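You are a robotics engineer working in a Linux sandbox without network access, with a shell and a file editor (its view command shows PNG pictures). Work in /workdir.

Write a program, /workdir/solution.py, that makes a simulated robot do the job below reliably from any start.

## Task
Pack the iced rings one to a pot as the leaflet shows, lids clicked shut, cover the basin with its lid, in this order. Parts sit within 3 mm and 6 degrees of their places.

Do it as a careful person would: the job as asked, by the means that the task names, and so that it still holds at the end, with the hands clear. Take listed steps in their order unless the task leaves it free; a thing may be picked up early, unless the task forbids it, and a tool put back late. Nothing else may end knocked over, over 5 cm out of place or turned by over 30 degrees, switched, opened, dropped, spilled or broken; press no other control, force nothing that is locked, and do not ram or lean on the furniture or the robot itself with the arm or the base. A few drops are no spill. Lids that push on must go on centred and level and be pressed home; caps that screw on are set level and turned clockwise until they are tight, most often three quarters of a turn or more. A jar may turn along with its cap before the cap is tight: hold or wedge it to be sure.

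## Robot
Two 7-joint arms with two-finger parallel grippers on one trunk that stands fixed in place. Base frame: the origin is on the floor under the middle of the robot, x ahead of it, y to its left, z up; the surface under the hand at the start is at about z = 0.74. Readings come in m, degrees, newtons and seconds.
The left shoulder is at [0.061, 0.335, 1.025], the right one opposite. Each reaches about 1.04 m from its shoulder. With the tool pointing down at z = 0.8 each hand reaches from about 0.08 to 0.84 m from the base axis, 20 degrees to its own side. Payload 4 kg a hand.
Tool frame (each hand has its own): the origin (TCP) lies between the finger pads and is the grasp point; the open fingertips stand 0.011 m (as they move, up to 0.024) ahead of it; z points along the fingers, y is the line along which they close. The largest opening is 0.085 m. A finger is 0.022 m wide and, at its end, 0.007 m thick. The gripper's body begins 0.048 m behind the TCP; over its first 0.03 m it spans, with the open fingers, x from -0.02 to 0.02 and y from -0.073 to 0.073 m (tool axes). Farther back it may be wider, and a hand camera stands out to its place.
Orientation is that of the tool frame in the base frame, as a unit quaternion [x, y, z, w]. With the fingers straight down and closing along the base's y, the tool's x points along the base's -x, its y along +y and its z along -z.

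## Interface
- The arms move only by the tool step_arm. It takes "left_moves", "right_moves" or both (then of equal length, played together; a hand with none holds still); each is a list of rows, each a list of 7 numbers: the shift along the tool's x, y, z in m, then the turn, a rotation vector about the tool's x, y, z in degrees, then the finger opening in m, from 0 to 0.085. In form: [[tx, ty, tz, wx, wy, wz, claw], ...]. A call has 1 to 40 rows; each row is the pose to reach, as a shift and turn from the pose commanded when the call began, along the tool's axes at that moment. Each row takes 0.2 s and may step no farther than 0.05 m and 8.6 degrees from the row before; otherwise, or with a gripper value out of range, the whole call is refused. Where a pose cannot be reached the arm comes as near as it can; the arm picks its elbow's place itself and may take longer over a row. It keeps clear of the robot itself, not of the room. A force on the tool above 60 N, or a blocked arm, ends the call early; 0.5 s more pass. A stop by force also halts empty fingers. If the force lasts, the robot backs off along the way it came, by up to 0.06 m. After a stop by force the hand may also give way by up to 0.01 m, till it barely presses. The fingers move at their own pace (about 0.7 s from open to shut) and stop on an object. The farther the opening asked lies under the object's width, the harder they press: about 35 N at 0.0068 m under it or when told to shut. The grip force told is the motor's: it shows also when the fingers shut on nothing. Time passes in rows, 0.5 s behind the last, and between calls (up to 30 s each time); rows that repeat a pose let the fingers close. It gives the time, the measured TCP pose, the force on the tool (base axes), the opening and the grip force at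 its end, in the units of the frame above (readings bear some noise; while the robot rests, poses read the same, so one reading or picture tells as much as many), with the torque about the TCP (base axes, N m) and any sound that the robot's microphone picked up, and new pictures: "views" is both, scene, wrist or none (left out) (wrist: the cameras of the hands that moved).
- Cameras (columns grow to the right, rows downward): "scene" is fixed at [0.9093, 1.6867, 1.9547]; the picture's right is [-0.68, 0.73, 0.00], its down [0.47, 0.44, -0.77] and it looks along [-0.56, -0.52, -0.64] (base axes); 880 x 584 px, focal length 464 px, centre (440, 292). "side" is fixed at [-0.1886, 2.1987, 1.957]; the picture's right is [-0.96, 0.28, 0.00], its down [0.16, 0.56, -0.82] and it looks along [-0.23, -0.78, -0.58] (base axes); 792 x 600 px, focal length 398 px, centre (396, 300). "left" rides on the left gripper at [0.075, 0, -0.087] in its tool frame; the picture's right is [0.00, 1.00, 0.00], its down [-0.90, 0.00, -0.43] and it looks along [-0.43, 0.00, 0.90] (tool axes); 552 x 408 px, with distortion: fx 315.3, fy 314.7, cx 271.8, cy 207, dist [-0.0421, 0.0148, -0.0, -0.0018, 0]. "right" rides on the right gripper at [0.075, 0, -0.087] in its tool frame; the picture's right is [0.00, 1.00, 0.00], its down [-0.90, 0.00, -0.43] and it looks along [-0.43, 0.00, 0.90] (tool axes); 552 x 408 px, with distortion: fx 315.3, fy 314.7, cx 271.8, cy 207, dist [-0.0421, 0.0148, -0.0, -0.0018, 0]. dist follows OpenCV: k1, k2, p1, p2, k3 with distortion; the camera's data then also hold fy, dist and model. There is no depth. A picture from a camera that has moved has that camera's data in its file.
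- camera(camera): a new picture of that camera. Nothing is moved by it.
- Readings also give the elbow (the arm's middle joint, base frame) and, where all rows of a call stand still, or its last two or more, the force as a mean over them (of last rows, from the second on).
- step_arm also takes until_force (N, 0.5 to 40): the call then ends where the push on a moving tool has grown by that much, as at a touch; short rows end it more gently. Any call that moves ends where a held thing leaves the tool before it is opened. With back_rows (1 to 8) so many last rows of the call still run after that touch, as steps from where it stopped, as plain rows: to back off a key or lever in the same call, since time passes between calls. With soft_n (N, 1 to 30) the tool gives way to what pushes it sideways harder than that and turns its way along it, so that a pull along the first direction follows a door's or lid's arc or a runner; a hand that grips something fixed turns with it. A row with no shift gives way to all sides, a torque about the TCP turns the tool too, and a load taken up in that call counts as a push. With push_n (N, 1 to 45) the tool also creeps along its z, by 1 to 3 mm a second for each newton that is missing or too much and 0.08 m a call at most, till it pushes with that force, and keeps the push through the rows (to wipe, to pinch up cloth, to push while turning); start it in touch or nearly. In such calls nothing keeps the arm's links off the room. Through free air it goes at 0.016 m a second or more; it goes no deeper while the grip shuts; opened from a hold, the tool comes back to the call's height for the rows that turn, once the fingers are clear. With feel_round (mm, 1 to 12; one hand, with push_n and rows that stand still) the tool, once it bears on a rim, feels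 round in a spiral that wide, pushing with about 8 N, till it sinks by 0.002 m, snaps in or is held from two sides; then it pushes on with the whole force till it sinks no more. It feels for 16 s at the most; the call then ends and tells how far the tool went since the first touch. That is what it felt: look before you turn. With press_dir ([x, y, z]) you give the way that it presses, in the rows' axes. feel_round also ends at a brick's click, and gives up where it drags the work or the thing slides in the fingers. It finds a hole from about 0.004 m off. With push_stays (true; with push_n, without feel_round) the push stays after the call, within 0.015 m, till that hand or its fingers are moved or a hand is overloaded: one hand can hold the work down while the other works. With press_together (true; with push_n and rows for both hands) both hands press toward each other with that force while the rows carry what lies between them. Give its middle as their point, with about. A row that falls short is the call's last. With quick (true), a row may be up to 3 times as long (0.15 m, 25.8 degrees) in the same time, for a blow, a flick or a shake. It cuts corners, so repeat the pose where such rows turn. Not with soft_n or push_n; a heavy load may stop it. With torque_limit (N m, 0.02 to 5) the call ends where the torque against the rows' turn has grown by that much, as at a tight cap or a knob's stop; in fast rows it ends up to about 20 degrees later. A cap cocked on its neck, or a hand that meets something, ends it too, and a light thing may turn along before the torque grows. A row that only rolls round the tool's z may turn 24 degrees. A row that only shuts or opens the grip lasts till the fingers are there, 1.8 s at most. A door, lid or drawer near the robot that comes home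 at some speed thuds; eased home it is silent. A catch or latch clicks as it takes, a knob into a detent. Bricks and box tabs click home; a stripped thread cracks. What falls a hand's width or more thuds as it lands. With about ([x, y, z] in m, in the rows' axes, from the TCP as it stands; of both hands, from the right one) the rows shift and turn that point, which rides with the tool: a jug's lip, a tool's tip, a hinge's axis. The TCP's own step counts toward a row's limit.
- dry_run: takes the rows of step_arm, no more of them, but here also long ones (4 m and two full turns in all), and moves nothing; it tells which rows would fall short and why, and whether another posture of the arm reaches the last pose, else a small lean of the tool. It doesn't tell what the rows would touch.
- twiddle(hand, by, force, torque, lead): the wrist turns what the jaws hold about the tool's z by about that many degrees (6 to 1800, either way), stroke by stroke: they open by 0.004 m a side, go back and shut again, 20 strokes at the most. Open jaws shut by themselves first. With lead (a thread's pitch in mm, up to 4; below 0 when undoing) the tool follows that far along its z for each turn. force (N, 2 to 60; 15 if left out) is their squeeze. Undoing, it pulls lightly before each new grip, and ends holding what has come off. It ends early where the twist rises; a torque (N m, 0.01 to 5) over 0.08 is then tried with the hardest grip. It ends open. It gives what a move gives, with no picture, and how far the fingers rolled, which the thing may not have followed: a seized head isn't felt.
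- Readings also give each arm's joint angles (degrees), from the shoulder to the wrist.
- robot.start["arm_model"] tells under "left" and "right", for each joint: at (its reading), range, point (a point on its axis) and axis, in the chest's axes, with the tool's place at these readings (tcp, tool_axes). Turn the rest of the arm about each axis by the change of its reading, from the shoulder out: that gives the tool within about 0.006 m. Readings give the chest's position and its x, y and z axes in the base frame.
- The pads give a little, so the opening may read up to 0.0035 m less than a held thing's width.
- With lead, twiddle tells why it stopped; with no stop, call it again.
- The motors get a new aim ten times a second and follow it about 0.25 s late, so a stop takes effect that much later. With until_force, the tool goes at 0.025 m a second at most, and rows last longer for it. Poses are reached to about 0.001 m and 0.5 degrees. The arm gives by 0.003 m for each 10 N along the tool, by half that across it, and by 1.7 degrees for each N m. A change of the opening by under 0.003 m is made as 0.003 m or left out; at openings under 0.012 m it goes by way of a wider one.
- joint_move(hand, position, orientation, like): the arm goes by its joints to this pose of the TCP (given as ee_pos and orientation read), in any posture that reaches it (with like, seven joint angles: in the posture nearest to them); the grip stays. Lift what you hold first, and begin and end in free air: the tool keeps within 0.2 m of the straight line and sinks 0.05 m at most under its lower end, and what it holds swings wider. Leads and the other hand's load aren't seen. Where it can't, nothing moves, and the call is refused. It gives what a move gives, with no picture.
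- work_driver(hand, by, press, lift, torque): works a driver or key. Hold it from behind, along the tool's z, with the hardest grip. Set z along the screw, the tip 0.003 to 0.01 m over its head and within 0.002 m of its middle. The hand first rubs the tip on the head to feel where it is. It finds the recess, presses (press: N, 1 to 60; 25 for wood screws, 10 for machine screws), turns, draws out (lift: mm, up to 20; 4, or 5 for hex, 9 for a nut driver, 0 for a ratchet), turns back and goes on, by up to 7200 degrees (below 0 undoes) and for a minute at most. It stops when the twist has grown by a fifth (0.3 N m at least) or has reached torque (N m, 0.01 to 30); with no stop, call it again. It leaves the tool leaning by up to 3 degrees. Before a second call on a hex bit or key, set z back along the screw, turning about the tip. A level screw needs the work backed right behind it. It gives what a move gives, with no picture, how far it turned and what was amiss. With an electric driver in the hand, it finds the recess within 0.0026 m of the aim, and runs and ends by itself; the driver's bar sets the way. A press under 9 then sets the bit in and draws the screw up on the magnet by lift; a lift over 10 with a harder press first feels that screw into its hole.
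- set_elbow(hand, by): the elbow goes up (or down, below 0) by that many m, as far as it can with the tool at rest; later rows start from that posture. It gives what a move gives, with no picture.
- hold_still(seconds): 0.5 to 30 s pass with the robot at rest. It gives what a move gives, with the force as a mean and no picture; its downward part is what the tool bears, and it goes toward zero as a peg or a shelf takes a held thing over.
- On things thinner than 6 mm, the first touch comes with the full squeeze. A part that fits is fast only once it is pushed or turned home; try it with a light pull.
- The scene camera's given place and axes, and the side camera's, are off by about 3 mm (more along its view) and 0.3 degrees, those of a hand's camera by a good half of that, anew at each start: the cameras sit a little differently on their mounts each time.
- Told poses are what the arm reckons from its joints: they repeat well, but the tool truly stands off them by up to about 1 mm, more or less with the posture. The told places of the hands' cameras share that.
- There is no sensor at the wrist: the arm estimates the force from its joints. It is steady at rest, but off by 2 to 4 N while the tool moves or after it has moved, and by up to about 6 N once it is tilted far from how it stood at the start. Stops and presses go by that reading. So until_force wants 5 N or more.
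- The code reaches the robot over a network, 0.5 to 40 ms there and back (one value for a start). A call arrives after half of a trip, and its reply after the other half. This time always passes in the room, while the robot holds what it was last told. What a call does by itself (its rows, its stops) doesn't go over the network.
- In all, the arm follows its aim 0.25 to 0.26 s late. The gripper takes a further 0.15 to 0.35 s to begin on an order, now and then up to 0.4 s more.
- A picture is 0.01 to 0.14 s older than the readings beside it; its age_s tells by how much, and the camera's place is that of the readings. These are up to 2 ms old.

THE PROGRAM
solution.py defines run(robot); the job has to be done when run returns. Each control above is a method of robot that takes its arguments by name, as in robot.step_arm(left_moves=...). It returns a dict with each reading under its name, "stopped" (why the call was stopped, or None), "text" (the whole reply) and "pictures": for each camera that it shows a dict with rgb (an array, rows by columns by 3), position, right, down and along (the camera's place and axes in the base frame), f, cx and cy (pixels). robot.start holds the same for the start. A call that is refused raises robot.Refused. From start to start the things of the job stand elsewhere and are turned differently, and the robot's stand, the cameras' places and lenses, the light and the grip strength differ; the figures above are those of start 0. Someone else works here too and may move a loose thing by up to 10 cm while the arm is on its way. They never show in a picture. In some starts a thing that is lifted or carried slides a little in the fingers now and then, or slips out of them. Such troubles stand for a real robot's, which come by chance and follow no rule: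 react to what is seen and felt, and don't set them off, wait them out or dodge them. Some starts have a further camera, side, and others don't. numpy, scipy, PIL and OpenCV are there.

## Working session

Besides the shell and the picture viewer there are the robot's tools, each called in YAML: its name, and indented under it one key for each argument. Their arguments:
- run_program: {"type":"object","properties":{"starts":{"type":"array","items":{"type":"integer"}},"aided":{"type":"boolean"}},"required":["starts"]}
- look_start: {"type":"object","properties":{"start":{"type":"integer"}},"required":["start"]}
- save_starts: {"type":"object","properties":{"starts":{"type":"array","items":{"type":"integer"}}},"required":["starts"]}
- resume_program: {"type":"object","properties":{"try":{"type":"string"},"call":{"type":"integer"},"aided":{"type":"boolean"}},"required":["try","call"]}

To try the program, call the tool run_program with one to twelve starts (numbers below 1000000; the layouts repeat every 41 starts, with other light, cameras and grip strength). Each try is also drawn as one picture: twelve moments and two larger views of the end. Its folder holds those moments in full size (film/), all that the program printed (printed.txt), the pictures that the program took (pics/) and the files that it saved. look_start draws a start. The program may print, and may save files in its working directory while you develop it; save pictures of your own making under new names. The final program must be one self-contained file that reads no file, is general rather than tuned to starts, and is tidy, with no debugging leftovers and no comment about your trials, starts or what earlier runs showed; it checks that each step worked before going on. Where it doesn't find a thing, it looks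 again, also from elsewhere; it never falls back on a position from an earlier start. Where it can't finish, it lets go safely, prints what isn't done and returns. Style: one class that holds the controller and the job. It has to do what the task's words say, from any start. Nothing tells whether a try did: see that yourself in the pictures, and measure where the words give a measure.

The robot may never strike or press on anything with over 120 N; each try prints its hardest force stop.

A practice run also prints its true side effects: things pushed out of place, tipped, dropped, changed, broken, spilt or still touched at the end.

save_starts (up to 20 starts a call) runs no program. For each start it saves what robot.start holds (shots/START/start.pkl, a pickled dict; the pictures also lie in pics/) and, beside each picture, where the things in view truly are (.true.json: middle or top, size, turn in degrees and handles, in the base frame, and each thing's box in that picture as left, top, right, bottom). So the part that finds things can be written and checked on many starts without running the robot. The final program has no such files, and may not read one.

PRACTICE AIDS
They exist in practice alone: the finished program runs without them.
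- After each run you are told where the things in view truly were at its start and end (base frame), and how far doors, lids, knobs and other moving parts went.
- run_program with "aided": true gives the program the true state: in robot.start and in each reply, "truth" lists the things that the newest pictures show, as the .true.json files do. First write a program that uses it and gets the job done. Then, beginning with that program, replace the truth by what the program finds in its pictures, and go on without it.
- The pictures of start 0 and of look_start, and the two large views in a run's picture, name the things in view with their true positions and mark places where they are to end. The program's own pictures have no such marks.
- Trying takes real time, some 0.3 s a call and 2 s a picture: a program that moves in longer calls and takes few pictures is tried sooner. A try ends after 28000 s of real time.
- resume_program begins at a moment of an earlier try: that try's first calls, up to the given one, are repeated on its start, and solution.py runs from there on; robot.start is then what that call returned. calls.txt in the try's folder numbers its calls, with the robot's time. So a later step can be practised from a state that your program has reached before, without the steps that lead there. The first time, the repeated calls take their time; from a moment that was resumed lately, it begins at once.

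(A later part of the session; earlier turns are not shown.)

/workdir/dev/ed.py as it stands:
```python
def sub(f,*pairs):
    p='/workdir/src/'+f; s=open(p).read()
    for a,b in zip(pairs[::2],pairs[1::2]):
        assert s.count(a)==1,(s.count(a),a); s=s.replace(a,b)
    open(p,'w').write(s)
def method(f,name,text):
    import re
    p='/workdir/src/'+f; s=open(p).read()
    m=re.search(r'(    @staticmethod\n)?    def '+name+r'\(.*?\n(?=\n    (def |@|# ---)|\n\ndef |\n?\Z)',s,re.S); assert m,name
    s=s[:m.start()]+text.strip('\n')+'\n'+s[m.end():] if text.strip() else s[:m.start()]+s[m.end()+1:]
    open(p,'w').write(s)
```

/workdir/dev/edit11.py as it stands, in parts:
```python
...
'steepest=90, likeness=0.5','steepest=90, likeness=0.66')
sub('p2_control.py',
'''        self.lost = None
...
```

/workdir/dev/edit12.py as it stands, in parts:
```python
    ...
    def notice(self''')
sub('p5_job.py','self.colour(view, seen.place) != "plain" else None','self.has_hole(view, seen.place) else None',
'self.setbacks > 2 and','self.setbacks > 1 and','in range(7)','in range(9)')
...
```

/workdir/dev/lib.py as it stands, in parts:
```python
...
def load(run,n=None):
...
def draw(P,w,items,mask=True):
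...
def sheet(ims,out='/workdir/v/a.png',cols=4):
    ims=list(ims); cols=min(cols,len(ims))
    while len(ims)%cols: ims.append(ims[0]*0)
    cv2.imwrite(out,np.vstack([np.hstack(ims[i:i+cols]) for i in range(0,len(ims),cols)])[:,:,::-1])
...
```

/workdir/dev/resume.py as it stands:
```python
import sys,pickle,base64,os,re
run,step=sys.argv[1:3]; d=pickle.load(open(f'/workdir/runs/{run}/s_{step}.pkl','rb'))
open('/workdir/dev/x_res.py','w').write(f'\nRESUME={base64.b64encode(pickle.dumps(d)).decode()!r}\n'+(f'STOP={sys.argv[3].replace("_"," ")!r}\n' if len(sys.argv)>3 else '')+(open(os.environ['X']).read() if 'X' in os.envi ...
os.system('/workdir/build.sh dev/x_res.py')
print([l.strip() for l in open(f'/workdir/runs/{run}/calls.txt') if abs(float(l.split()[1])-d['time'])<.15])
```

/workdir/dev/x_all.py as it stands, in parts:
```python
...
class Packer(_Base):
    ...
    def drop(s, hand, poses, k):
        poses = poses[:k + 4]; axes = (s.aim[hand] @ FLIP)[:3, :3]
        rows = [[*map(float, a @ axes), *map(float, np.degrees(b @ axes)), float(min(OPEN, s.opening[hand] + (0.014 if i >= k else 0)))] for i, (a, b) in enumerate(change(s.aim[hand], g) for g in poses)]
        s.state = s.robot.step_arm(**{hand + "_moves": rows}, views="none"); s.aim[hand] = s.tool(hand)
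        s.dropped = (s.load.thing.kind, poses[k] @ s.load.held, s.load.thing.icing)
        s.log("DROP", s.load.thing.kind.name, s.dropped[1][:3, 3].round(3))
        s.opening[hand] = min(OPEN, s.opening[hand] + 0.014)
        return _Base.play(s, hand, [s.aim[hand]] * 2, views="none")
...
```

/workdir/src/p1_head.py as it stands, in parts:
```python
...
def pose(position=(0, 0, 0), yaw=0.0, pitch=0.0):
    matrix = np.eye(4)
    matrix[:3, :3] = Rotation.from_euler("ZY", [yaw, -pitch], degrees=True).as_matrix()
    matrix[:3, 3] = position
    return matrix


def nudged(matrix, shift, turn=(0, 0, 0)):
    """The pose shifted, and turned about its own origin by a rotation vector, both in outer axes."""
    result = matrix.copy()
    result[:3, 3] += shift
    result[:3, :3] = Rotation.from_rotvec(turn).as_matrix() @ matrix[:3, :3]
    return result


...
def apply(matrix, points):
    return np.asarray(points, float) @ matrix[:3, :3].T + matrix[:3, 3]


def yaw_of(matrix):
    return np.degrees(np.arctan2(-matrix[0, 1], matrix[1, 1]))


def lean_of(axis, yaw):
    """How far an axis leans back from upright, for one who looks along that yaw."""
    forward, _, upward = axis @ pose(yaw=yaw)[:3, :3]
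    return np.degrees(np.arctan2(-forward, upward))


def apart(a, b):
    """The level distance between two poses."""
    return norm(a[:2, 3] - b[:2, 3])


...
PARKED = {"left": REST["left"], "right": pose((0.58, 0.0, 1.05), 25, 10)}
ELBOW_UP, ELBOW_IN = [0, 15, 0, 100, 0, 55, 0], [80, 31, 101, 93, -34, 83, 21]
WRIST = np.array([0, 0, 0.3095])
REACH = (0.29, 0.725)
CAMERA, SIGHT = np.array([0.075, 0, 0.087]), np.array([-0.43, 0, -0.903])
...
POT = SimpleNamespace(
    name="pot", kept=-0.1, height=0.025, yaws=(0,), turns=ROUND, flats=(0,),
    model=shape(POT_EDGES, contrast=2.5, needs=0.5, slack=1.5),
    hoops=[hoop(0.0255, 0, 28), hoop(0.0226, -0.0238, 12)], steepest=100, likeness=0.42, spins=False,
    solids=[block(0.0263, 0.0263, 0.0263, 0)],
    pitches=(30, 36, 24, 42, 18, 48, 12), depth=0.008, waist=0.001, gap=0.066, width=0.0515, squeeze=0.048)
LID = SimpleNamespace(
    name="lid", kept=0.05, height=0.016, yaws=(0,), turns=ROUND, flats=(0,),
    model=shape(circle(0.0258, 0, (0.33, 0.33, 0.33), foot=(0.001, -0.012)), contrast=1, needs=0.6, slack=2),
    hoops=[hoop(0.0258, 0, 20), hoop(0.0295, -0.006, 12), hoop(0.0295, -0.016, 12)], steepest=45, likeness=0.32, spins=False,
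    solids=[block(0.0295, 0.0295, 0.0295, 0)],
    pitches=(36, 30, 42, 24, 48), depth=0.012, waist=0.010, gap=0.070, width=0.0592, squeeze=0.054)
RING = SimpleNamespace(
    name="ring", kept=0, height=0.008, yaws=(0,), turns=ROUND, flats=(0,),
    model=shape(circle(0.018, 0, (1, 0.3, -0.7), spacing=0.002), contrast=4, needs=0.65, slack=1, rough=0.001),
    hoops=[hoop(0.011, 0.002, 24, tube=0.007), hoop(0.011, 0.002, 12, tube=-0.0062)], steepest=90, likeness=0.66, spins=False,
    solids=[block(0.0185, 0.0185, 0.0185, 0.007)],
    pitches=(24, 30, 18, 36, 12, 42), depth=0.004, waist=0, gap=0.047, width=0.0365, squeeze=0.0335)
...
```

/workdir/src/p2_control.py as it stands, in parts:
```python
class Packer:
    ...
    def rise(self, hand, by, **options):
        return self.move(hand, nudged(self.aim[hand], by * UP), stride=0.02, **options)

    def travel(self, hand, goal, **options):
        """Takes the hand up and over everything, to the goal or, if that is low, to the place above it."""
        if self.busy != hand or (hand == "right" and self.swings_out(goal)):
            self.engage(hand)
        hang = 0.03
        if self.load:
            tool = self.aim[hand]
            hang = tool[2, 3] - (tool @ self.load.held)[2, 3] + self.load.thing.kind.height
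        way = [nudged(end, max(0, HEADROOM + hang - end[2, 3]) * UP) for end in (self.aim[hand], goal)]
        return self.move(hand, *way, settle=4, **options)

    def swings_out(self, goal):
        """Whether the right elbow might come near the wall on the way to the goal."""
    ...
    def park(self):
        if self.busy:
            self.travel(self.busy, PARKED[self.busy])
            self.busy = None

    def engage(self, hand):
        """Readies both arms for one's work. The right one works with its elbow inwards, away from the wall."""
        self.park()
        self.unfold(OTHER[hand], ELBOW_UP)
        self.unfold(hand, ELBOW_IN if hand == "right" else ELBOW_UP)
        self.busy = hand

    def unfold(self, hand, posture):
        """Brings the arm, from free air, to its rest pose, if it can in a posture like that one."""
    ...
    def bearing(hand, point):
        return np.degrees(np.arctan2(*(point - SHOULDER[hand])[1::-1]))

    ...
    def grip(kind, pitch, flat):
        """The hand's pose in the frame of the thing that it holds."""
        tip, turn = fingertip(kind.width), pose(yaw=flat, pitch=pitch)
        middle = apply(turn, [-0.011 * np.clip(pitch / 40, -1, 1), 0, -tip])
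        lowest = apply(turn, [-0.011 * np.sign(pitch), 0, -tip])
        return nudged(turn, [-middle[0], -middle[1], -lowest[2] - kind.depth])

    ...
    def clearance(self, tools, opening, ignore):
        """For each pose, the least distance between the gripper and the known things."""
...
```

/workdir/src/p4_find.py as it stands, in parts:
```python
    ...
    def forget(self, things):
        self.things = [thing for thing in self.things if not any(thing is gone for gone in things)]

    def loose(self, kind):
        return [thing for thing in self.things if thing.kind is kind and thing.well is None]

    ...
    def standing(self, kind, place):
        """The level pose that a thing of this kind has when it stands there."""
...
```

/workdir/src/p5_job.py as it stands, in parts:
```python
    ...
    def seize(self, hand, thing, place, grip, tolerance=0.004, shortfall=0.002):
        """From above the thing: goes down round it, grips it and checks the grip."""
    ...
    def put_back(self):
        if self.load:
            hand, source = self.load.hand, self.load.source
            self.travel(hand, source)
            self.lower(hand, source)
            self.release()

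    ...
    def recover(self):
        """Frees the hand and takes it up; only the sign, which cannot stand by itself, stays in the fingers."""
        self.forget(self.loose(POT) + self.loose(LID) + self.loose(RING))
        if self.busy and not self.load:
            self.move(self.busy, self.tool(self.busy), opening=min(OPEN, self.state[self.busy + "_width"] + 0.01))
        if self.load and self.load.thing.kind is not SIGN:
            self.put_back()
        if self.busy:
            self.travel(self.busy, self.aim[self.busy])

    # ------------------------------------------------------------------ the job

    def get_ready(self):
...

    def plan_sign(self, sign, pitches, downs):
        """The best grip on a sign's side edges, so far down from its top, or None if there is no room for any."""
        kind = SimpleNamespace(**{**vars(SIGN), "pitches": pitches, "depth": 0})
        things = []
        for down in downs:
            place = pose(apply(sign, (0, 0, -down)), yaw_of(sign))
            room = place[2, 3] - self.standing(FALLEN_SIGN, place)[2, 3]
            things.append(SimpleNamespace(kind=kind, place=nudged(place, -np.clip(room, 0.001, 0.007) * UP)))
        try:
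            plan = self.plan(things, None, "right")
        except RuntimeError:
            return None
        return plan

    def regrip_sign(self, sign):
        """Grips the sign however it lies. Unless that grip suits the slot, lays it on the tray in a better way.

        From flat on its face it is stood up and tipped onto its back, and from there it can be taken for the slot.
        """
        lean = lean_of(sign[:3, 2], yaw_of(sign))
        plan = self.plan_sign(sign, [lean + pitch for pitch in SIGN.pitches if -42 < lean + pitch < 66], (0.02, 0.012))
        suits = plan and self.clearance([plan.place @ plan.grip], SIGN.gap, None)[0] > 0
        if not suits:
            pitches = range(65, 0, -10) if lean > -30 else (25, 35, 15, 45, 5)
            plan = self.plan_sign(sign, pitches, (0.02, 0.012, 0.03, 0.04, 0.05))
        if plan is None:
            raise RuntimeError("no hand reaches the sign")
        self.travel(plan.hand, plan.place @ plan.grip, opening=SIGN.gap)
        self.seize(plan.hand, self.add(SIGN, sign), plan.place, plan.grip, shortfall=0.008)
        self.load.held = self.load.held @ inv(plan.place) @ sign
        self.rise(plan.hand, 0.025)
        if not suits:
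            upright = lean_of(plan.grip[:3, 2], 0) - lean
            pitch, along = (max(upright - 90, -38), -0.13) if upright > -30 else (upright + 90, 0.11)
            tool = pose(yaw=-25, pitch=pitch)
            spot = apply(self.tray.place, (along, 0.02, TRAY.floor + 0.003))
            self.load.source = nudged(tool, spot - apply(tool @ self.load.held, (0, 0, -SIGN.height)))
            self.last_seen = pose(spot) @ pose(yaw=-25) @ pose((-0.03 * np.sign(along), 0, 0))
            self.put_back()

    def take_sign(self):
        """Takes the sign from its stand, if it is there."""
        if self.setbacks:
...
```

```bash
cd /workdir; diff <(sed -n '/def grip(/,/^$/p' bak/b25/p2_control.py 2>/dev/null || sed -n '/def grip(/,/^$/p' bak/b25/src/p2_control.py) <(sed -n '/def grip(/,/^$/p' src/p2_control.py); ls bak/b25
python3 - <<'E'
import sys; sys.path.insert(0,'dev')
from ed import *
sub('p2_control.py','''        way = [nudged(end, max(0, HEADROOM + hang - end[2, 3]) * UP) for end in (self.aim[hand], goal)]
''','''        way = [nudged(end, max(0, HEADROOM + hang - end[2, 3]) * UP) for end in (self.aim[hand], goal)]
        if abs(yaw_of(inv(way[0]) @ way[1])) > 150:  # Half a roll goes the way for which the last joint has room.
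            way.insert(1, way[0] @ pose(yaw=90 * np.sign(self.state[hand + "_joint angles"][6])))
''')
method('p5_job.py','plan_sign','''
    def plan_sign(self, sign, pitches, downs):
        """The best grip on a sign's side edges, so far down from its top, or None if no hand reaches it."""
        kind = SimpleNamespace(**{**vars(SIGN), "pitches": [pitch for pitch in pitches if 0 < pitch < 66], "depth": 0})
        things = []
        for down in downs:
            place = pose(apply(sign, (0, 0, -down)), yaw_of(sign))
            room = place[2, 3] - self.standing(FALLEN_SIGN, place)[2, 3]
            things.append(SimpleNamespace(kind=kind, place=nudged(place, -np.clip(room, 0.001, 0.007) * UP)))
        try:
            return self.plan(things, None, "right")
        except RuntimeError:
            return None
''')
method('p5_job.py','regrip_sign','''
    def regrip_sign(self, sign):
        """Grips the sign however it lies. Unless that grip suits the slot, lays it on the tray, top towards the robot.

        From there the hand, rolled half round, takes it in the grip that does.
        """
        spot = pose(apply(self.tray.place, (0.06, 0.03, TRAY.floor)))
        lean = lean_of(sign[:3, 2], yaw_of(sign))
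        rolled = lean > 80 and apart(sign, spot) < 0.07
        plan = self.plan_sign(sign, lean + np.array(SIGN.pitches) * (-1 if rolled else 1), (0.02, 0.012))
        suits = plan and self.clearance([plan.place @ plan.grip], SIGN.gap, None)[0] > 0
        if not suits:
            plan = self.plan_sign(sign, (25, 35, 15, 45, 5), (0.02, 0.012, 0.03, 0.04, 0.05))
        if plan is None:
            raise RuntimeError("no hand reaches the sign")
        hand, roll = plan.hand, pose(yaw=180 if rolled and suits else 0)
        self.travel(hand, plan.place @ plan.grip @ roll, opening=SIGN.gap)
        self.seize(hand, self.add(SIGN, sign), plan.place, plan.grip @ roll, shortfall=0.008)
        self.load.held = self.load.held @ inv(plan.place) @ sign @ roll
        self.rise(hand, 0.025)
        if not suits:
            angle = lean_of(plan.grip[:3, 2], 0) - lean
            tool = pose(spot[:3, 3] + 0.017 * UP, self.bearing(hand, spot[:3, 3]), np.clip(90 - abs(angle), 5, 35))
            self.load.source = tool @ pose(yaw=180 if angle > 0 else 0)
            self.put_back()
            self.last_seen = spot
            self.park()
''')
E
```

```text
4,5c4,5
<         middle = apply(turn, [-0.011 * min(1, pitch / 40), 0, -tip])
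<         lowest = apply(turn, [-0.011, 0, -tip])
---
>         middle = apply(turn, [-0.011 * np.clip(pitch / 40, -1, 1), 0, -tip])
>         lowest = apply(turn, [-0.011 * np.sign(pitch), 0, -tip])
p1_head.py
p2_control.py
p3_vision.py
p4_find.py
p5_job.py
```

```bash
cd /workdir; python3 - <<'E'
import sys; sys.path.insert(0,'dev')
from ed import *
sub('p2_control.py','np.clip(pitch / 40, -1, 1)','min(1, pitch / 40)','[-0.011 * np.sign(pitch), 0, -tip]','[-0.011, 0, -tip]')
sub('p5_job.py','self.seize(hand, self.add(SIGN, sign), plan.place','self.seize(hand, SimpleNamespace(kind=SIGN), plan.place')
E
sed -i 's/s.load.thing.icing)/getattr(s.load.thing, "icing", None))/' dev/x_inj.py dev/x_all.py
X=dev/x_all.py python3 dev/resume.py 025_start38 set_the_sign_up cover_the_basin
```

```text
1480 solution.py
['318 899.9 s step_arm']
```

resume_program:
  try: "025_start38"
  call: 318
  aided: true

```text
start 38: the program ran to its end; ended at 1178 s after 102 calls; force stops 0; side effects: none; picture: runs/030_start38/film.png
truly, at the start (base frame, m): filling board middle [0.666, 0.059, 0.748], turned -91.0 degrees; biscuit pot middle [0.429, -0.179, 0.756], turned -86.0 degrees; iced ring middle [0.554, 0.479, 0.75], turned 21.0 degrees; biscuit pot middle [0.436, -0.265, 0.756], turned -86.0 degrees; iced ring middle [0.536, 0.36, 0.75], turned 71.0 degrees; biscuit pot middle [0.442, -0.351, 0.756], turned -86.0 degrees; iced ring middle [0.573, 0.43, 0.75], turned 121.0 degrees; biscuit pot middle [0.504, -0.188, 0.756], turned -155.0 degrees; iced ring middle [0.479, 0.505, 0.75], turned 171.0 degrees; biscuit pot middle [0.514, -0.259, 0.756], turned -86.0 degrees; iced ring middle [0.592, 0.382, 0.75], turned -139.0 degrees; biscuit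 pot middle [0.521, -0.345, 0.756], turned -86.0 degrees; iced ring middle [0.498, 0.457, 0.75], turned -89.0 degrees; flavour sign middle [0.735, -0.243, 0.774], turned -86.0 degrees; pot lid middle [0.587, -0.168, 0.752], turned -86.0 degrees; pot lid middle [0.593, -0.253, 0.752], turned -86.0 degrees
truly, at the end (base frame, m): filling board middle [0.666, 0.059, 0.748], turned -91.0 degrees; biscuit pot middle [0.617, 0.139, 0.759], turned -27.0 degrees; iced ring middle [0.617, 0.059, 0.758], turned 1.0 degrees; biscuit pot middle [0.616, 0.06, 0.759], turned -107.0 degrees; iced ring middle [0.697, 0.058, 0.758], turned 131.0 degrees; biscuit pot middle [0.614, -0.02, 0.759], turned -25.0 degrees; iced ring middle [0.617, 0.138, 0.758], turned 84.0 degrees; biscuit pot middle [0.696, 0.058, 0.759], turned -156.0 degrees; iced ring middle [0.697, -0.022, 0.758], turned 92.0 degrees; biscuit pot middle [0.696, -0.022, 0.759], turned -67.0 degrees; iced ring middle [0.697, 0.138, 0.758], turned -121.0 degrees; biscuit pot middle [0.697, 0.138, 0.759], turned -46.0 degrees; iced ring middle [0.613, -0.02, 0.758], turned -136.0 degrees; flavour sign middle [0.744, 0.058, 0.777], turned 89.0 degrees; pot lid middle [0.696, -0.021, 0.775], turned -87.0 degrees; pot lid middle [0.697, 0.138, 0.774], turned -59.0 degrees
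set the sign up: the load has left the fingers
set the sign up: the right hand fell short
set the sign up: the right hand fell short
set the sign up: the right hand fell short
set the sign up: the right hand fell short
set the sign up: the right hand fell short
set the sign up: the right hand fell short
set the sign up: the right hand fell short
set the sign up: the right hand fell short
set the sign up: the right hand fell short
clear the hands: the right hand fell short
clear the hands: the right hand fell short
clear the hands: the right hand fell short
clear the hands: the right hand fell short
clear the hands: the right hand fell short
clear the hands: the right hand fell short
clear the hands: the right hand fell short
clear the hands: the right hand fell short
clear the hands: the right hand fell short
Not done: set the sign up, cover the basin.
```

```bash
cd /workdir; cat > dev/sl.sh <<'E'
#!/bin/bash
# sl.sh run [grep] : short log with joints
grep -vE "^   view|notice" /workdir/runs/$1/log.txt | grep -E "${2:-.}" | sed -E "s/\['stops so far: [0-9]+'\]//; s/ +/ /g; s/again>//; s/set_[a-z]+>//; s/ e \[[^]]*\] [0-9.]*//" | cut -c1-${W:-200}
E
chmod +x dev/sl.sh; dev/sl.sh 030_start38 | sed -n '30,100p'
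```

```text
 959.0 r trace_sign>trace>sight>overlook>travel n15 p [0.6642 0.0346 0.8477] y52 pi12 F [-0.6, 0.3, -1.6] w 0.0853 0.0 q [ 49 64 56 55 -57 72 49] ey -0.05 
 SCAN 4 sign 0.56 [0.648 0.041 0.784] tilt 2 off 38 err [-0. 0. -0.] true tilt 91 t 20
 981.3 r trace_sign>trace>sight>overlook>travel n9 p [0.6031 0.0125 0.9315] y33 pi25 F [-1.8, 0.7, -2.6] w 0.0853 0.0 q [ 66 48 65 87 -62 55 44] ey -0.04 
 984.1 r trace_sign>trace>sight>overlook>travel n11 p [0.5799 0.0323 0.8478] y8 pi45 F [-2.2, 1.2, -1.9] w 0.0853 0.0 q [ 84 58 61 107 -102 15 48] ey 0.03 
 987.7 r trace_sign>trace>sight>overlook>travel n15 p [0.6295 0.0182 0.8643] y53 pi12 F [-1.8, -0.3, -1.4] w 0.0853 0.0 q [ 52 58 56 66 -56 70 53] ey -0.05 
 SCAN 7 sign 0.64 [0.648 0.042 0.784] tilt 2 off 0 err [-0. 1. -0.] true tilt 91 t 20
 plan right sign [0.658 0.041] yaw -3 pitch 25 clear 7.9 t 0.1
1011.6 r regrip_sign>travel n16 p [0.6572 0.0406 0.8481] y-3 pi25 F [-2.6, 0.4, -0.6] w 0.0853 0.0 q [ 68 68 72 71 -60 57 -6] ey 0.03 
1015.9 r regrip_sign>seize>lower n18 p [0.6569 0.0413 0.7961] y-3 pi25 F [-1.3, 0.5, -1.0] w 0.0853 0.1 q [ 68 72 70 73 -65 53 -4] ey 0.04 
1017.6 r regrip_sign>seize n3 p [0.6569 0.0414 0.7962] y-3 pi25 F [-1.4, 0.4, -1.0] w 0.0701 7.8 q [ 68 72 70 73 -65 53 -4] ey 0.04 
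1019.2 r regrip_sign>rise n5 p [0.6569 0.0414 0.8217] y-3 pi25 F [-1.3, 1.0, -1.5] w 0.0701 7.1 q [ 68 70 72 72 -63 55 -5] ey 0.03 
1022.7 r regrip_sign>put_back>travel>engage>park>travel n15 p [0.5799 0.0014 1.0502] y25 pi10 F [-0.7, 1.3, -2.5] w 0.0701 7.4 q [ 60 47 70 56 -47 90 17] ey -0.06 
 unfold left [-14 6 -3 93 -2 71 12] [-14 6 -3 93 -2 71 12] 0.8 None
 unfold right [ 60 47 70 56 -47 90 17] [ 81 29 99 93 -32 82 19] 2.3 None
1029.4 r regrip_sign>put_back>travel n15 p [ 0.6304 -0.2201 0.8802] y11 pi24 F [-1.6, 0.6, -1.6] w 0.0701 7.7 q [ 48 46 62 102 -68 46 56] ey -0.11 
1037.3 r regrip_sign>put_back>lower n36 p [ 0.6298 -0.22 0.7628] y11 pi24 F [-3.3, 0.6, 2.8] w 0.0701 7.7 q [ 42 55 50 106 -89 37 74] ey -0.1 
1038.7 r regrip_sign>put_back>release n4 p [ 0.6299 -0.2199 0.762 ] y11 pi24 F [-2.1, 0.4, -1.5] w 0.0853 0.0 q [ 42 56 50 106 -90 37 74] ey -0.1 
1040.6 r regrip_sign>put_back>release>rise n7 p [ 0.6298 -0.2195 0.8075] y11 pi24 F [-1.5, -1.2, -1.0] w 0.0853 0.1 q [ 44 51 54 105 -80 39 66] ey -0.11 
1044.8 r regrip_sign>park>travel n18 p [0.5807 0.0002 1.0498] y25 pi10 F [-2.7, 0.1, 0.0] w 0.0853 0.1 q [ 59 46 68 57 -46 90 17] ey -0.07 
 unfold left [-14 6 -3 93 -2 71 12] [-14 6 -3 93 -2 71 12] 0.8 None
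 unfold right [ 59 46 68 57 -46 90 17] [ 81 29 99 94 -32 82 19] 2.3 None
1051.1 r trace_sign>trace>sight>overlook>travel n13 p [ 0.5775 -0.2315 0.9128] y11 pi25 F [-0.8, 0.2, -0.4] w 0.0853 0.1 q [ 55 37 67 111 -64 43 57] ey -0.13 
1054.2 r trace_sign>trace>sight>overlook>travel n11 p [ 0.5633 -0.2046 0.8482] y-14 pi45 F [-0.3, 1.6, -0.4] w 0.0853 0.1 q [ 76 56 69 128 -127 22 73] ey 0.01 
1057.8 r trace_sign>trace>sight>overlook>travel n15 p [ 0.6041 -0.2362 0.8482] y31 pi12 F [-2.9, 1.4, -1.3] w 0.0853 0.1 q [ 41 49 60 95 -60 58 70] ey -0.12 
 SCAN 11 sign 0.87 [ 0.62 -0.221 0.745] tilt 0 off 10 err [0. 1. 0.] true tilt 90 t 20
 plan right sign [ 0.603 -0.225] yaw 11 pitch 38 clear 20.0 t 0.0
1085.8 r regrip_sign>travel n37 p [ 0.6012 -0.2253 0.8481] y-169 pi-38 F [-2.4, -0.4, -0.9] w 0.0853 0.1 q [ 12 33 2 122 8 -13 173] ey -0.29 
1091.7 r regrip_sign>seize>lower n26 p [ 0.6009 -0.2256 0.7639] y-169 pi-38 F [-0.4, -0.4, -0.5] w 0.0853 0.1 q [ 25 47 19 124 22 -30 152] ey -0.21 
1093.3 r regrip_sign>seize n3 p [ 0.6009 -0.2257 0.7638] y-169 pi-38 F [-0.4, -0.4, -0.6] w 0.0701 7.8 q [ 25 47 19 124 22 -30 152] ey -0.21 
1094.8 r regrip_sign>rise n5 p [ 0.6008 -0.2254 0.7888] y-169 pi-38 F [-1.3, -0.3, -3.1] w 0.0701 7.9 q [ 24 43 19 124 24 -26 151] ey -0.22 
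1103.4 r insert_sign>travel n40 p [0.6645 0.0581 0.8966] y-1 pi52 F [-1.5, 0.5, -1.5] w 0.0701 7.9 q [ 74 110 137 89 66 -81 175] ey 0.04 
1104.8 r insert_sign>travel n4 p [0.6645 0.0583 0.8969] y-1 pi52 F [-1.5, 0.6, -1.7] w 0.0701 7.8 q [ 74 110 137 89 66 -81 176] ey 0.04 
 see_sign [-0.0004 -0.0001 -0.0008] [ 0. -0.0031 -0.0049]
 fit BOARD still_there ok sup 1.00 sh 0.34 [0.6656 0.0585 0.757 ] y-0.8 d [ 0. -0.3 0. ] err [-0.4 -0.5] top 0.757 tilt 0
1107.9 r insert_sign>travel n7 p [0.7255 0.0576 0.8684] y-1 pi52 F [-3.1, 2.1, -2.1] w 0.0701 7.8 q [ 67 110 135 79 62 -74 172] ey 0.03 
1112.6 r insert_sign>aim_sign>lower n20 p [0.7303 0.0574 0.8113] y-1 pi52 F [-1.3, 2.7, -3.0] w 0.0701 7.7 q [ 67 115 133 78 60 -70 170] ey 0.01 
 see_sign [-0.0002 0.0004 -0.0001] [0. 0.0004 0.0007]
 fit SLOT_ALONE aim_sign ok sup 1.00 sh 0.52 [0.6653 0.0584 0.757 ] y-0.7 d [-0.2 -0. 0. ] 
1118.3 r insert_sign>lower n20 p [0.7256 0.0577 0.7971] y-1 pi52 F [-1.2, 1.0, 0.1] w 0.0701 8.0 q [ 68 117 132 79 60 -70 169] ey 0.01 
1119.7 r insert_sign n4 p [0.7255 0.0577 0.7981] y-1 pi52 F [-1.3, 0.7, -2.5] w 0.0701 7.7 q [ 68 116 132 79 60 -70 169] ey 0.01 
1121.0 r release n4 p [0.7255 0.0577 0.7982] y-1 pi52 F [-1.4, 0.8, -2.5] w 0.0853 0.1 q [ 68 116 132 79 60 -70 169] ey 0.01 
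1122.9 r release>rise n7 p [0.7256 0.0577 0.8429] y-1 pi52 F [-1.9, 1.9, -0.8] w 0.0853 0.0 q [ 68 112 134 79 62 -73 171] ey 0.02 
 fit SIGN_FACE slotted ok sup 1.00 sh 1.00 [0.7433 0.0574 0.807 ] y-0.7 d [-0. 0. 0.] err [-0.7 -0.6] top 0.807 tilt 0
===== set the sign up 268
1125.1 r park>travel n16 p [0.6644 0.0337 0.9343] y10 pi34 F [-0.7, -0.6, -1.7] w 0.0853 0.0 q [ 48 105 168 78 35 -118 176] ey -0.04 ['right hand out of reach, approached as far as the arm can: row 7 
1126.2 r recover n3 p [0.6645 0.0339 0.9341] y10 pi34 F [-0.5, -0.5, -1.7] w 0.0853 0.0 q [ 48 105 168 78 35 -118 176] ey -0.04 
1127.6 r recover>travel n4 p [0.6645 0.0339 0.934 ] y10 pi34 F [-0.5, -0.5, -1.8] w 0.0853 0.1 q [ 48 105 168 78 35 -118 176] ey -0.04 
1128.3 r park>travel n10 p [0.6645 0.0339 0.9341] y10 pi34 F [-0.6, -0.5, -1.7] w 0.0853 0.1 q [ 48 105 168 78 35 -118 176] ey -0.04 ['right hand out of reach, approached as far as the arm can: row 1 
1129.5 r recover n3 p [0.6645 0.0339 0.9341] y10 pi34 F [-0.5, -0.5, -1.8] w 0.0853 0.1 q [ 48 105 168 78 35 -118 176] ey -0.04 
1130.8 r recover>travel n4 p [0.6645 0.0339 0.9341] y10 pi34 F [-0.5, -0.6, -1.8] w 0.0853 0.0 q [ 48 105 168 78 35 -118 176] ey -0.04 
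1131.5 r park>travel n10 p [0.6648 0.0352 0.9348] y10 pi34 F [-0.7, -1.3, -1.6] w 0.0853 0.1 q [ 48 104 168 78 35 -117 175] ey -0.04 ['right hand out of reach, approached as far as the arm can: row 1 
1132.7 r recover n3 p [0.6649 0.0351 0.935 ] y10 pi34 F [-0.6, -1.3, -1.6] w 0.0853 0.1 q [ 48 104 168 78 35 -117 175] ey -0.04 
1134.0 r recover>travel n4 p [0.6649 0.0351 0.935 ] y10 pi34 F [-0.6, -1.2, -1.5] w 0.0853 0.0 q [ 48 104 168 78 35 -117 175] ey -0.04 
1134.8 r park>travel n10 p [0.6649 0.0349 0.9359] y10 pi34 F [-0.7, -0.9, -1.3] w 0.0853 0.1 q [ 48 104 168 78 35 -117 175] ey -0.04 ['right hand out of reach, approached as far as the arm can: row 1 
1135.9 r recover n3 p [0.6649 0.0349 0.9359] y10 pi34 F [-0.7, -0.8, -1.4] w 0.0853 0.0 q [ 48 104 168 78 35 -117 175] ey -0.04 
1137.3 r recover>travel n4 p [0.6649 0.0349 0.9359] y10 pi34 F [-0.6, -0.9, -1.4] w 0.0853 0.0 q [ 48 104 168 78 35 -117 175] ey -0.04 
1138.0 r park>travel n10 p [0.6645 0.0359 0.9362] y10 pi33 F [-1.6, -1.3, -1.2] w 0.0853 0.0 q [ 48 104 168 77 35 -118 175] ey -0.04 ['right hand out of reach, approached as far as the arm can: row 1 
1139.2 r recover n3 p [0.6646 0.0359 0.9363] y10 pi33 F [-1.6, -1.3, -1.1] w 0.0853 0.0 q [ 48 104 168 77 35 -118 175] ey -0.04 
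1140.5 r recover>travel n4 p [0.6646 0.0359 0.9362] y10 pi33 F [-1.6, -1.3, -1.2] w 0.0853 0.1 q [ 48 104 168 77 35 -118 175] ey -0.04 
1141.3 r park>travel n10 p [0.6646 0.0357 0.9375] y10 pi33 F [-2.1, -1.3, -1.1] w 0.0853 0.2 q [ 48 104 168 77 35 -118 175] ey -0.04 ['right hand out of reach, approached as far as the arm can: row 1 
1142.4 r recover n3 p [0.6646 0.0357 0.9373] y10 pi33 F [-2.1, -1.4, -1.1] w 0.0853 0.1 q [ 48 104 168 77 35 -118 175] ey -0.04 
1143.8 r recover>travel n4 p [0.6646 0.0357 0.9374] y10 pi33 F [-1.9, -1.3, -1.1] w 0.0853 0.1 q [ 48 104 168 77 35 -118 175] ey -0.04 
1144.5 r park>travel n10 p [0.6649 0.0364 0.938 ] y10 pi33 F [-2.2, -0.8, -1.8] w 0.0853 0.0 q [ 48 104 167 77 35 -118 175] ey -0.04 ['right hand out of reach, approached as far as the arm can: row 1 
1145.7 r recover n3 p [0.6648 0.0365 0.938 ] y10 pi33 F [-2.2, -0.7, -1.9] w 0.0853 0.0 q [ 48 104 167 77 35 -118 175] ey -0.04 
1147.0 r recover>travel n4 p [0.6648 0.0365 0.938 ] y10 pi33 F [-2.1, -0.8, -2.0] w 0.0853 0.1 q [ 48 104 167 77 35 -118 175] ey -0.04 
1147.7 r park>travel n10 p [0.6648 0.0365 0.938 ] y10 pi33 F [-2.1, -0.8, -2.0] w 0.0853 0.0 q [ 48 104 167 77 35 -118 175] ey -0.04 ['right hand out of reach, approached as far as the arm can: row 1 
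1148.9 r recover n3 p [0.6648 0.0365 0.938 ] y10 pi33 F [-2.1, -0.7, -1.9] w 0.0853 0.1 q [ 48 104 167 77 35 -118 175] ey -0.04 
1150.2 r recover>travel n4 p [0.6648 0.0365 0.938 ] y10 pi33 F [-2.1, -0.8, -1.9] w 0.0853 0.2 q [ 48 104 167 77 35 -118 175] ey -0.04 
1151.0 r park>travel n10 p [0.6651 0.0379 0.9391] y10 pi33 F [-1.0, 0.3, -1.8] w 0.0853 0.1 q [ 48 103 167 76 35 -118 175] ey -0.04 ['right hand out of reach, approached as far as the arm can: row 1 (
===== clear the hands 288
1151.7 r park>travel n10 p [0.6653 0.0379 0.9399] y10 pi33 F [-0.7, -0.2, -1.3] w 0.0853 0.0 q [ 48 103 167 76 35 -118 175] ey -0.04 ['right hand out of reach, approached as far as the arm can: row 1 
```

```bash
cd /workdir; python3 - <<'E'
import sys; sys.path.insert(0,'dev')
from ed import *
sub('p2_control.py','pose(yaw=90 * np.sign(self','pose(yaw=-90 * np.sign(self',
'self.unfold(hand, ELBOW_IN if hand == "right" else ELBOW_UP)','self.unfold(hand, POSTURE[hand])')
sub('p1_head.py','''ELBOW_UP, ELBOW_IN = [0, 15, 0, 100, 0, 55, 0], [80, 31, 101, 93, -34, 83, 21]
''','''ELBOW_UP, ELBOW_IN = [0, 15, 0, 100, 0, 55, 0], [80, 31, 101, 93, -34, 83, 21]
POSTURE = {"left": ELBOW_UP, "right": ELBOW_IN}
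''')
sub('p5_job.py','''        self.forget(self.loose(POT) + self.loose(LID) + self.loose(RING))
''','''        at_limit = "out of reach" in self.state["text"]
        self.forget(self.loose(POT) + self.loose(LID) + self.loose(RING))
''','''            self.travel(self.busy, self.aim[self.busy])
''','''            self.travel(self.busy, self.aim[self.busy])
        if self.busy and at_limit:
            self.unfold(self.busy, POSTURE[self.busy])
''')
E
X=dev/x_all.py python3 dev/resume.py 025_start38 set_the_sign_up cover_the_basin
```

```text
1484 solution.py
['318 899.9 s step_arm']
```

resume_program:
  try: "025_start38"
  call: 318
  aided: true

```text
start 38: the program ran to its end; ended at 1757 s after 183 calls; force stops 0; side effects: none; picture: runs/031_start38/film.png
truly, at the start (base frame, m): filling board middle [0.666, 0.059, 0.748], turned -91.0 degrees; biscuit pot middle [0.429, -0.179, 0.756], turned -86.0 degrees; iced ring middle [0.554, 0.479, 0.75], turned 21.0 degrees; biscuit pot middle [0.436, -0.265, 0.756], turned -86.0 degrees; iced ring middle [0.536, 0.36, 0.75], turned 71.0 degrees; biscuit pot middle [0.442, -0.351, 0.756], turned -86.0 degrees; iced ring middle [0.573, 0.43, 0.75], turned 121.0 degrees; biscuit pot middle [0.504, -0.188, 0.756], turned -155.0 degrees; iced ring middle [0.479, 0.505, 0.75], turned 171.0 degrees; biscuit pot middle [0.514, -0.259, 0.756], turned -86.0 degrees; iced ring middle [0.592, 0.382, 0.75], turned -139.0 degrees; biscuit pot middle [0.521, -0.345, 0.756], turned -86.0 degrees; iced ring middle [0.498, 0.457, 0.75], turned -89.0 degrees; flavour sign middle [0.735, -0.243, 0.774], turned -86.0 degrees; pot lid middle [0.587, -0.168, 0.752], turned -86.0 degrees; pot lid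 middle [0.593, -0.253, 0.752], turned -86.0 degrees
truly, at the end (base frame, m): filling board middle [0.67, 0.055, 0.748], turned -91.0 degrees; biscuit pot middle [0.622, 0.136, 0.759], turned -27.0 degrees; iced ring middle [0.622, 0.056, 0.758], turned 0.0 degrees; biscuit pot middle [0.62, 0.057, 0.759], turned -107.0 degrees; iced ring middle [0.702, 0.054, 0.758], turned 131.0 degrees; biscuit pot middle [0.618, -0.024, 0.759], turned -25.0 degrees; iced ring middle [0.623, 0.135, 0.758], turned 84.0 degrees; biscuit pot middle [0.701, 0.054, 0.759], turned -157.0 degrees; iced ring middle [0.701, -0.026, 0.758], turned 91.0 degrees; biscuit pot middle [0.699, -0.026, 0.759], turned -67.0 degrees; iced ring middle [0.702, 0.134, 0.758], turned -121.0 degrees; biscuit pot middle [0.702, 0.134, 0.759], turned -47.0 degrees; iced ring middle [0.617, -0.023, 0.758], turned -136.0 degrees; flavour sign middle [0.735, -0.167, 0.757], turned -91.0 degrees; pot lid middle [0.699, -0.025, 0.775], turned -87.0 degrees; pot lid middle [0.702, 0.134, 0.774], turned -59.0 degrees
set the sign up: the load has left the fingers
set the sign up: the load has left the fingers
set the sign up: the sign is not properly in the fingers
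set the sign up: the load has left the fingers
set the sign up: the sign is not properly in the fingers
set the sign up: the sign is not properly in the fingers
set the sign up: the sign is not properly in the fingers
set the sign up: the sign is not properly in the fingers
set the sign up: the sign is not properly in the fingers
set the sign up: the load has left the fingers
Not done: set the sign up, cover the basin.
```

```bash
cd /workdir; W=210 dev/sl.sh 031_start38 "=====|DROP|!!!!|SCAN|plan|seize|put_back>lower|insert_sign>lower|slotted ok|leant"
```

```text
===== set the sign up 0
 plan right sign [ 0.734 -0.243] yaw 4 pitch 52 clear 19.3 t 0.0
 918.6 r take_sign>take>seize>lower n15 p [ 0.7282 -0.2437 0.7923] y4 pi52 F [-1.7, 0.6, -0.5] w 0.0853 0.1 q [ 47 70 61 111 -146 48 103] ey -0.04 
 920.4 r take_sign>take>seize n3 p [ 0.7281 -0.2437 0.7923] y4 pi52 F [-1.7, 0.5, -0.5] w 0.0701 7.2 q [ 47 70 61 111 -146 48 103] ey -0.04 
DROP sign [0.69 0.02 0.878]
!!!! RuntimeError('the load has left the fingers')
 SCAN 4 sign 0.59 [0.65 0.045 0.782] tilt 2 off 35 err [ 0. 0. -2.] true tilt 91 t 19
 SCAN 7 sign 0.68 [0.65 0.046 0.784] tilt 1 off 1 err [ 0. 1. -0.] true tilt 91 t 18
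 plan right sign [0.66 0.046] yaw -0 pitch 25 clear 6.3 t 0.1
1012.4 r regrip_sign>seize>lower n18 p [0.6595 0.0457 0.796 ] y-0 pi25 F [-1.2, 0.4, -0.3] w 0.0853 0.2 q [ 67 72 69 72 -64 53 -2] ey 0.04 
1014.0 r regrip_sign>seize n3 p [0.6595 0.0457 0.7962] y-0 pi25 F [-1.1, 0.4, -0.1] w 0.0701 7.9 q [ 67 72 69 72 -64 53 -2] ey 0.04 
1033.7 r regrip_sign>put_back>lower n36 p [ 0.6309 -0.221 0.7628] y11 pi24 F [-2.4, 0.2, 2.0] w 0.0701 7.8 q [ 42 56 50 107 -91 37 76] ey -0.1 
 SCAN 11 sign 0.86 [ 0.622 -0.222 0.745] tilt 2 off 8 err [-0. 1. 0.] true tilt 90 t 19
 plan right sign [ 0.604 -0.226] yaw 12 pitch 37 clear 20.0 t 0.0
1089.1 r regrip_sign>seize>lower n25 p [ 0.6025 -0.2264 0.7649] y-168 pi-37 F [-1.7, 0.5, -2.4] w 0.0853 0.1 q [ 52 66 65 124 -127 56 -79] ey -0.03 
1090.8 r regrip_sign>seize n3 p [ 0.6025 -0.2264 0.7648] y-168 pi-37 F [-1.7, 0.4, -2.4] w 0.0701 6.7 q [ 52 66 65 124 -127 56 -79] ey -0.03 
1115.7 r insert_sign>lower n20 p [0.7249 0.0575 0.7964] y-1 pi53 F [-1.4, -0.5, 0.4] w 0.0701 6.6 q [ 77 89 82 80 -91 29 4] ey 0.08 
 fit SIGN_FACE slotted ok sup 1.00 sh 1.00 [0.7438 0.0573 0.807 ] y-0.7 d [ 0.3 -0.5 0. ] err [-0.2 0.3] top 0.807 tilt 0
===== set the sign up 236
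 plan right sign [0.744 0.058] yaw -1 pitch 52 clear 17.1 t 0.0
1136.4 r regrip_sign>seize>lower n17 p [0.7375 0.0572 0.7983] y-1 pi52 F [-1.4, 2.4, -1.1] w 0.0853 0.1 q [ 73 82 72 77 -78 22 1] ey 0.07 
1138.0 r regrip_sign>seize n3 p [0.7375 0.0572 0.7983] y-1 pi52 F [-1.3, 2.3, -1.1] w 0.0701 8.5 q [ 73 82 72 77 -78 22 1] ey 0.07 
DROP sign [ 0.71 -0.092 0.881]
!!!! RuntimeError('the load has left the fingers')
 SCAN 18 sign 0.43 [0.784 0.039 0.745] tilt 69 off 95 err [ 49. 206. -12.] true tilt 101 t 19
 SCAN 21 sign 0.51 [0.791 0.042 0.74 ] tilt 96 off 8 err [ 56. 209. -17.] true tilt 101 t 19
 plan right sign [0.789 0.031] yaw 2 pitch 58 clear -11.3 t 0.0
 plan right sign [0.79 0.036] yaw 2 pitch 35 clear 14.3 t 0.0
1241.5 r regrip_sign>seize>lower n27 p [0.788 0.0354 0.7617] y3 pi35 F [-2.2, 1.7, 0.1] w 0.0853 0.0 q [ 55 80 67 56 -67 42 -2] ey 0.01 
1243.1 r regrip_sign>seize n3 p [0.7879 0.0351 0.7607] y3 pi35 F [-1.2, 0.3, -1.0] w 0.0676 0.6 q [ 55 80 67 56 -67 42 -2] ey 0.01 
!!!! RuntimeError('the sign is not properly in the fingers')
 SCAN 25 sign 0.50 [0.802 0.064 0.752] tilt 84 off 24 err [ 67. 231. -5.] true tilt 101 t 19
 SCAN 28 sign 0.57 [0.806 0.076 0.741] tilt 96 off 13 err [ 71. 243. -16.] true tilt 101 t 20
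 plan right sign [0.807 0.07 ] yaw -5 pitch 35 clear 10.2 t 0.0
1325.1 r regrip_sign>seize>lower n30 p [0.8058 0.0702 0.7549] y-4 pi35 F [-3.7, -0.8, 3.0] w 0.0853 0.4 q [ 51 86 72 36 -57 51 -28] ey -0.01 
1326.8 r regrip_sign>seize n3 p [0.8057 0.073 0.7597] y-4 pi35 F [-1.8, 0.9, 7.0] w 0.0676 2.2 q [ 51 85 72 36 -57 51 -28] ey -0.01 
!!!! RuntimeError('the load has left the fingers')
 SCAN 32 sign 0.56 [0.825 0.048 0.741] tilt 80 off 18 err [ 90. 215. -16.] true tilt 101 t 19
 plan right sign [0.823 0.035] yaw 12 pitch 65 clear -5.4 t 0.0
 plan right sign [0.823 0.035] yaw 12 pitch 35 clear 20.0 t 0.0
1380.9 r regrip_sign>seize>lower n26 p [0.8212 0.0346 0.7665] y11 pi35 F [-3.6, -1.4, 1.1] w 0.0853 1.7 q [ 48 79 62 50 -69 42 10] ey -0.03 
1382.5 r regrip_sign>seize n3 p [0.8212 0.0351 0.7661] y11 pi35 F [-2.5, 0.6, 0.1] w 0.0673 0.4 q [ 48 79 62 50 -69 42 10] ey -0.03 
!!!! RuntimeError('the sign is not properly in the fingers')
 SCAN 36 sign 0.58 [0.835 0.063 0.738] tilt 78 off 19 err [100. 230. -19.] true tilt 101 t 18
 plan right sign [0.832 0.074] yaw -5 pitch 65 clear -7.8 t 0.0
 plan right sign [0.833 0.069] yaw -5 pitch 45 clear 20.0 t 0.0
1434.9 r regrip_sign>seize>lower n27 p [0.8295 0.0709 0.7629] y-5 pi45 F [-1.4, -0.6, 2.1] w 0.0856 1.4 q [ 55 89 78 41 -59 42 -31] ey 0.01 
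1436.5 r regrip_sign>seize n3 p [0.8295 0.0698 0.7602] y-5 pi45 F [-0.4, 0.4, -2.4] w 0.0673 0.5 q [ 55 89 78 40 -59 42 -31] ey 0.01 
!!!! RuntimeError('the sign is not properly in the fingers')
 SCAN 40 sign 0.55 [0.762 0.041 0.74 ] tilt 86 off 77 err [ 27. 208. -17.] true tilt 101 t 20
 SCAN 43 sign 0.44 [0.848 0.058 0.743] tilt 67 off 88 err [113. 225. -14.] true tilt 101 t 20
 plan right sign [0.763 0.028] yaw -1 pitch 35 clear 1.5 t 0.1
1518.6 r regrip_sign>seize>lower n26 p [0.7628 0.0274 0.7685] y-1 pi35 F [0.5, 0.9, 0.7] w 0.0853 0.0 q [ 59 79 69 62 -68 42 -3] ey 0.02 
1520.2 r regrip_sign>seize n3 p [0.7631 0.0276 0.7681] y-1 pi35 F [1.0, 2.0, 1.3] w 0.0676 0.3 q [ 59 79 69 62 -68 42 -3] ey 0.02 
!!!! RuntimeError('the sign is not properly in the fingers')
 SCAN 47 sign 0.44 [0.752 0.069 0.737] tilt 84 off 30 err [ 17. 236. -20.] true tilt 101 t 20
 SCAN 50 sign 0.46 [0.757 0.092 0.741] tilt 84 off 25 err [ 22. 259. -16.] true tilt 101 t 20
 plan right sign [0.756 0.103] yaw -5 pitch 56 clear -11.1 t 0.0
 plan right sign [0.756 0.103] yaw -5 pitch 35 clear 1.6 t 0.1
1601.2 r regrip_sign>seize>lower n24 p [0.7543 0.1031 0.7741] y-5 pi35 F [-2.4, 1.2, -0.1] w 0.0853 0.1 q [ 60 83 74 44 -57 52 -29] ey 0.03 
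1603.0 r regrip_sign>seize n3 p [0.7544 0.1038 0.7768] y-5 pi35 F [-2.6, 1.9, 2.1] w 0.0673 0.2 q [ 60 83 74 45 -57 52 -29] ey 0.03 
!!!! RuntimeError('the sign is not properly in the fingers')
 SCAN 54 sign 0.45 [0.761 0.101 0.749] tilt 100 off 9 err [ 26. 268. -8.] true tilt 101 t 18
 plan right sign [0.76 0.114] yaw -13 pitch 66 clear -15.4 t 0.0
 plan left sign [0.76 0.114] yaw -13 pitch 25 clear 2.3 t 0.1
1663.7 l regrip_sign>seize>lower n24 p [0.7598 0.1144 0.7741] y-13 pi25 F [2.3, -0.7, 0.0] w 0.0849 0.1 q [ 16 58 -3 71 9 27 -12] ey 0.23 
1665.4 l regrip_sign>seize n3 p [0.7605 0.1134 0.7768] y-13 pi25 F [2.9, -1.9, 2.1] w 0.0673 0.8 q [ 16 58 -3 70 9 27 -12] ey 0.23 
!!!! RuntimeError('the sign is not properly in the fingers')
 SCAN 58 sign 0.48 [0.842 0.088 0.749] tilt 67 off 82 err [107. 255. -8.] true tilt 101 t 18
 SCAN 61 sign 0.54 [0.766 0.09 0.742] tilt 87 off 77 err [ 31. 257. -15.] true tilt 101 t 20
 plan right sign [0.767 0.102] yaw 3 pitch 42 clear -0.4 t 0.1
 plan right sign [0.767 0.102] yaw 3 pitch 35 clear -0.5 t 0.1
1749.7 r regrip_sign>seize>lower n25 p [0.766 0.1023 0.7715] y3 pi35 F [-2.7, -1.1, 1.5] w 0.0856 0.9 q [ 58 81 69 48 -62 46 -13] ey 0.02 
1751.5 r regrip_sign>seize n3 p [0.7658 0.1046 0.7761] y4 pi35 F [-2.2, 0.9, 4.8] w 0.0679 2.4 q [ 58 81 69 49 -62 46 -13] ey 0.02 
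!!!! RuntimeError('the load has left the fingers')
===== clear the hands 948
```

```bash
cd /workdir; python3 - <<'E'
import sys; sys.path.insert(0,'dev')
from lib import *
ims=[]
for n in (4,5,6,11,12,13,18,19,20):
    P,w=load('031_start38',n); ims.append(draw(P,w,[],mask=False))
sheet(ims,cols=3)
E
```

```text
(no output)
```

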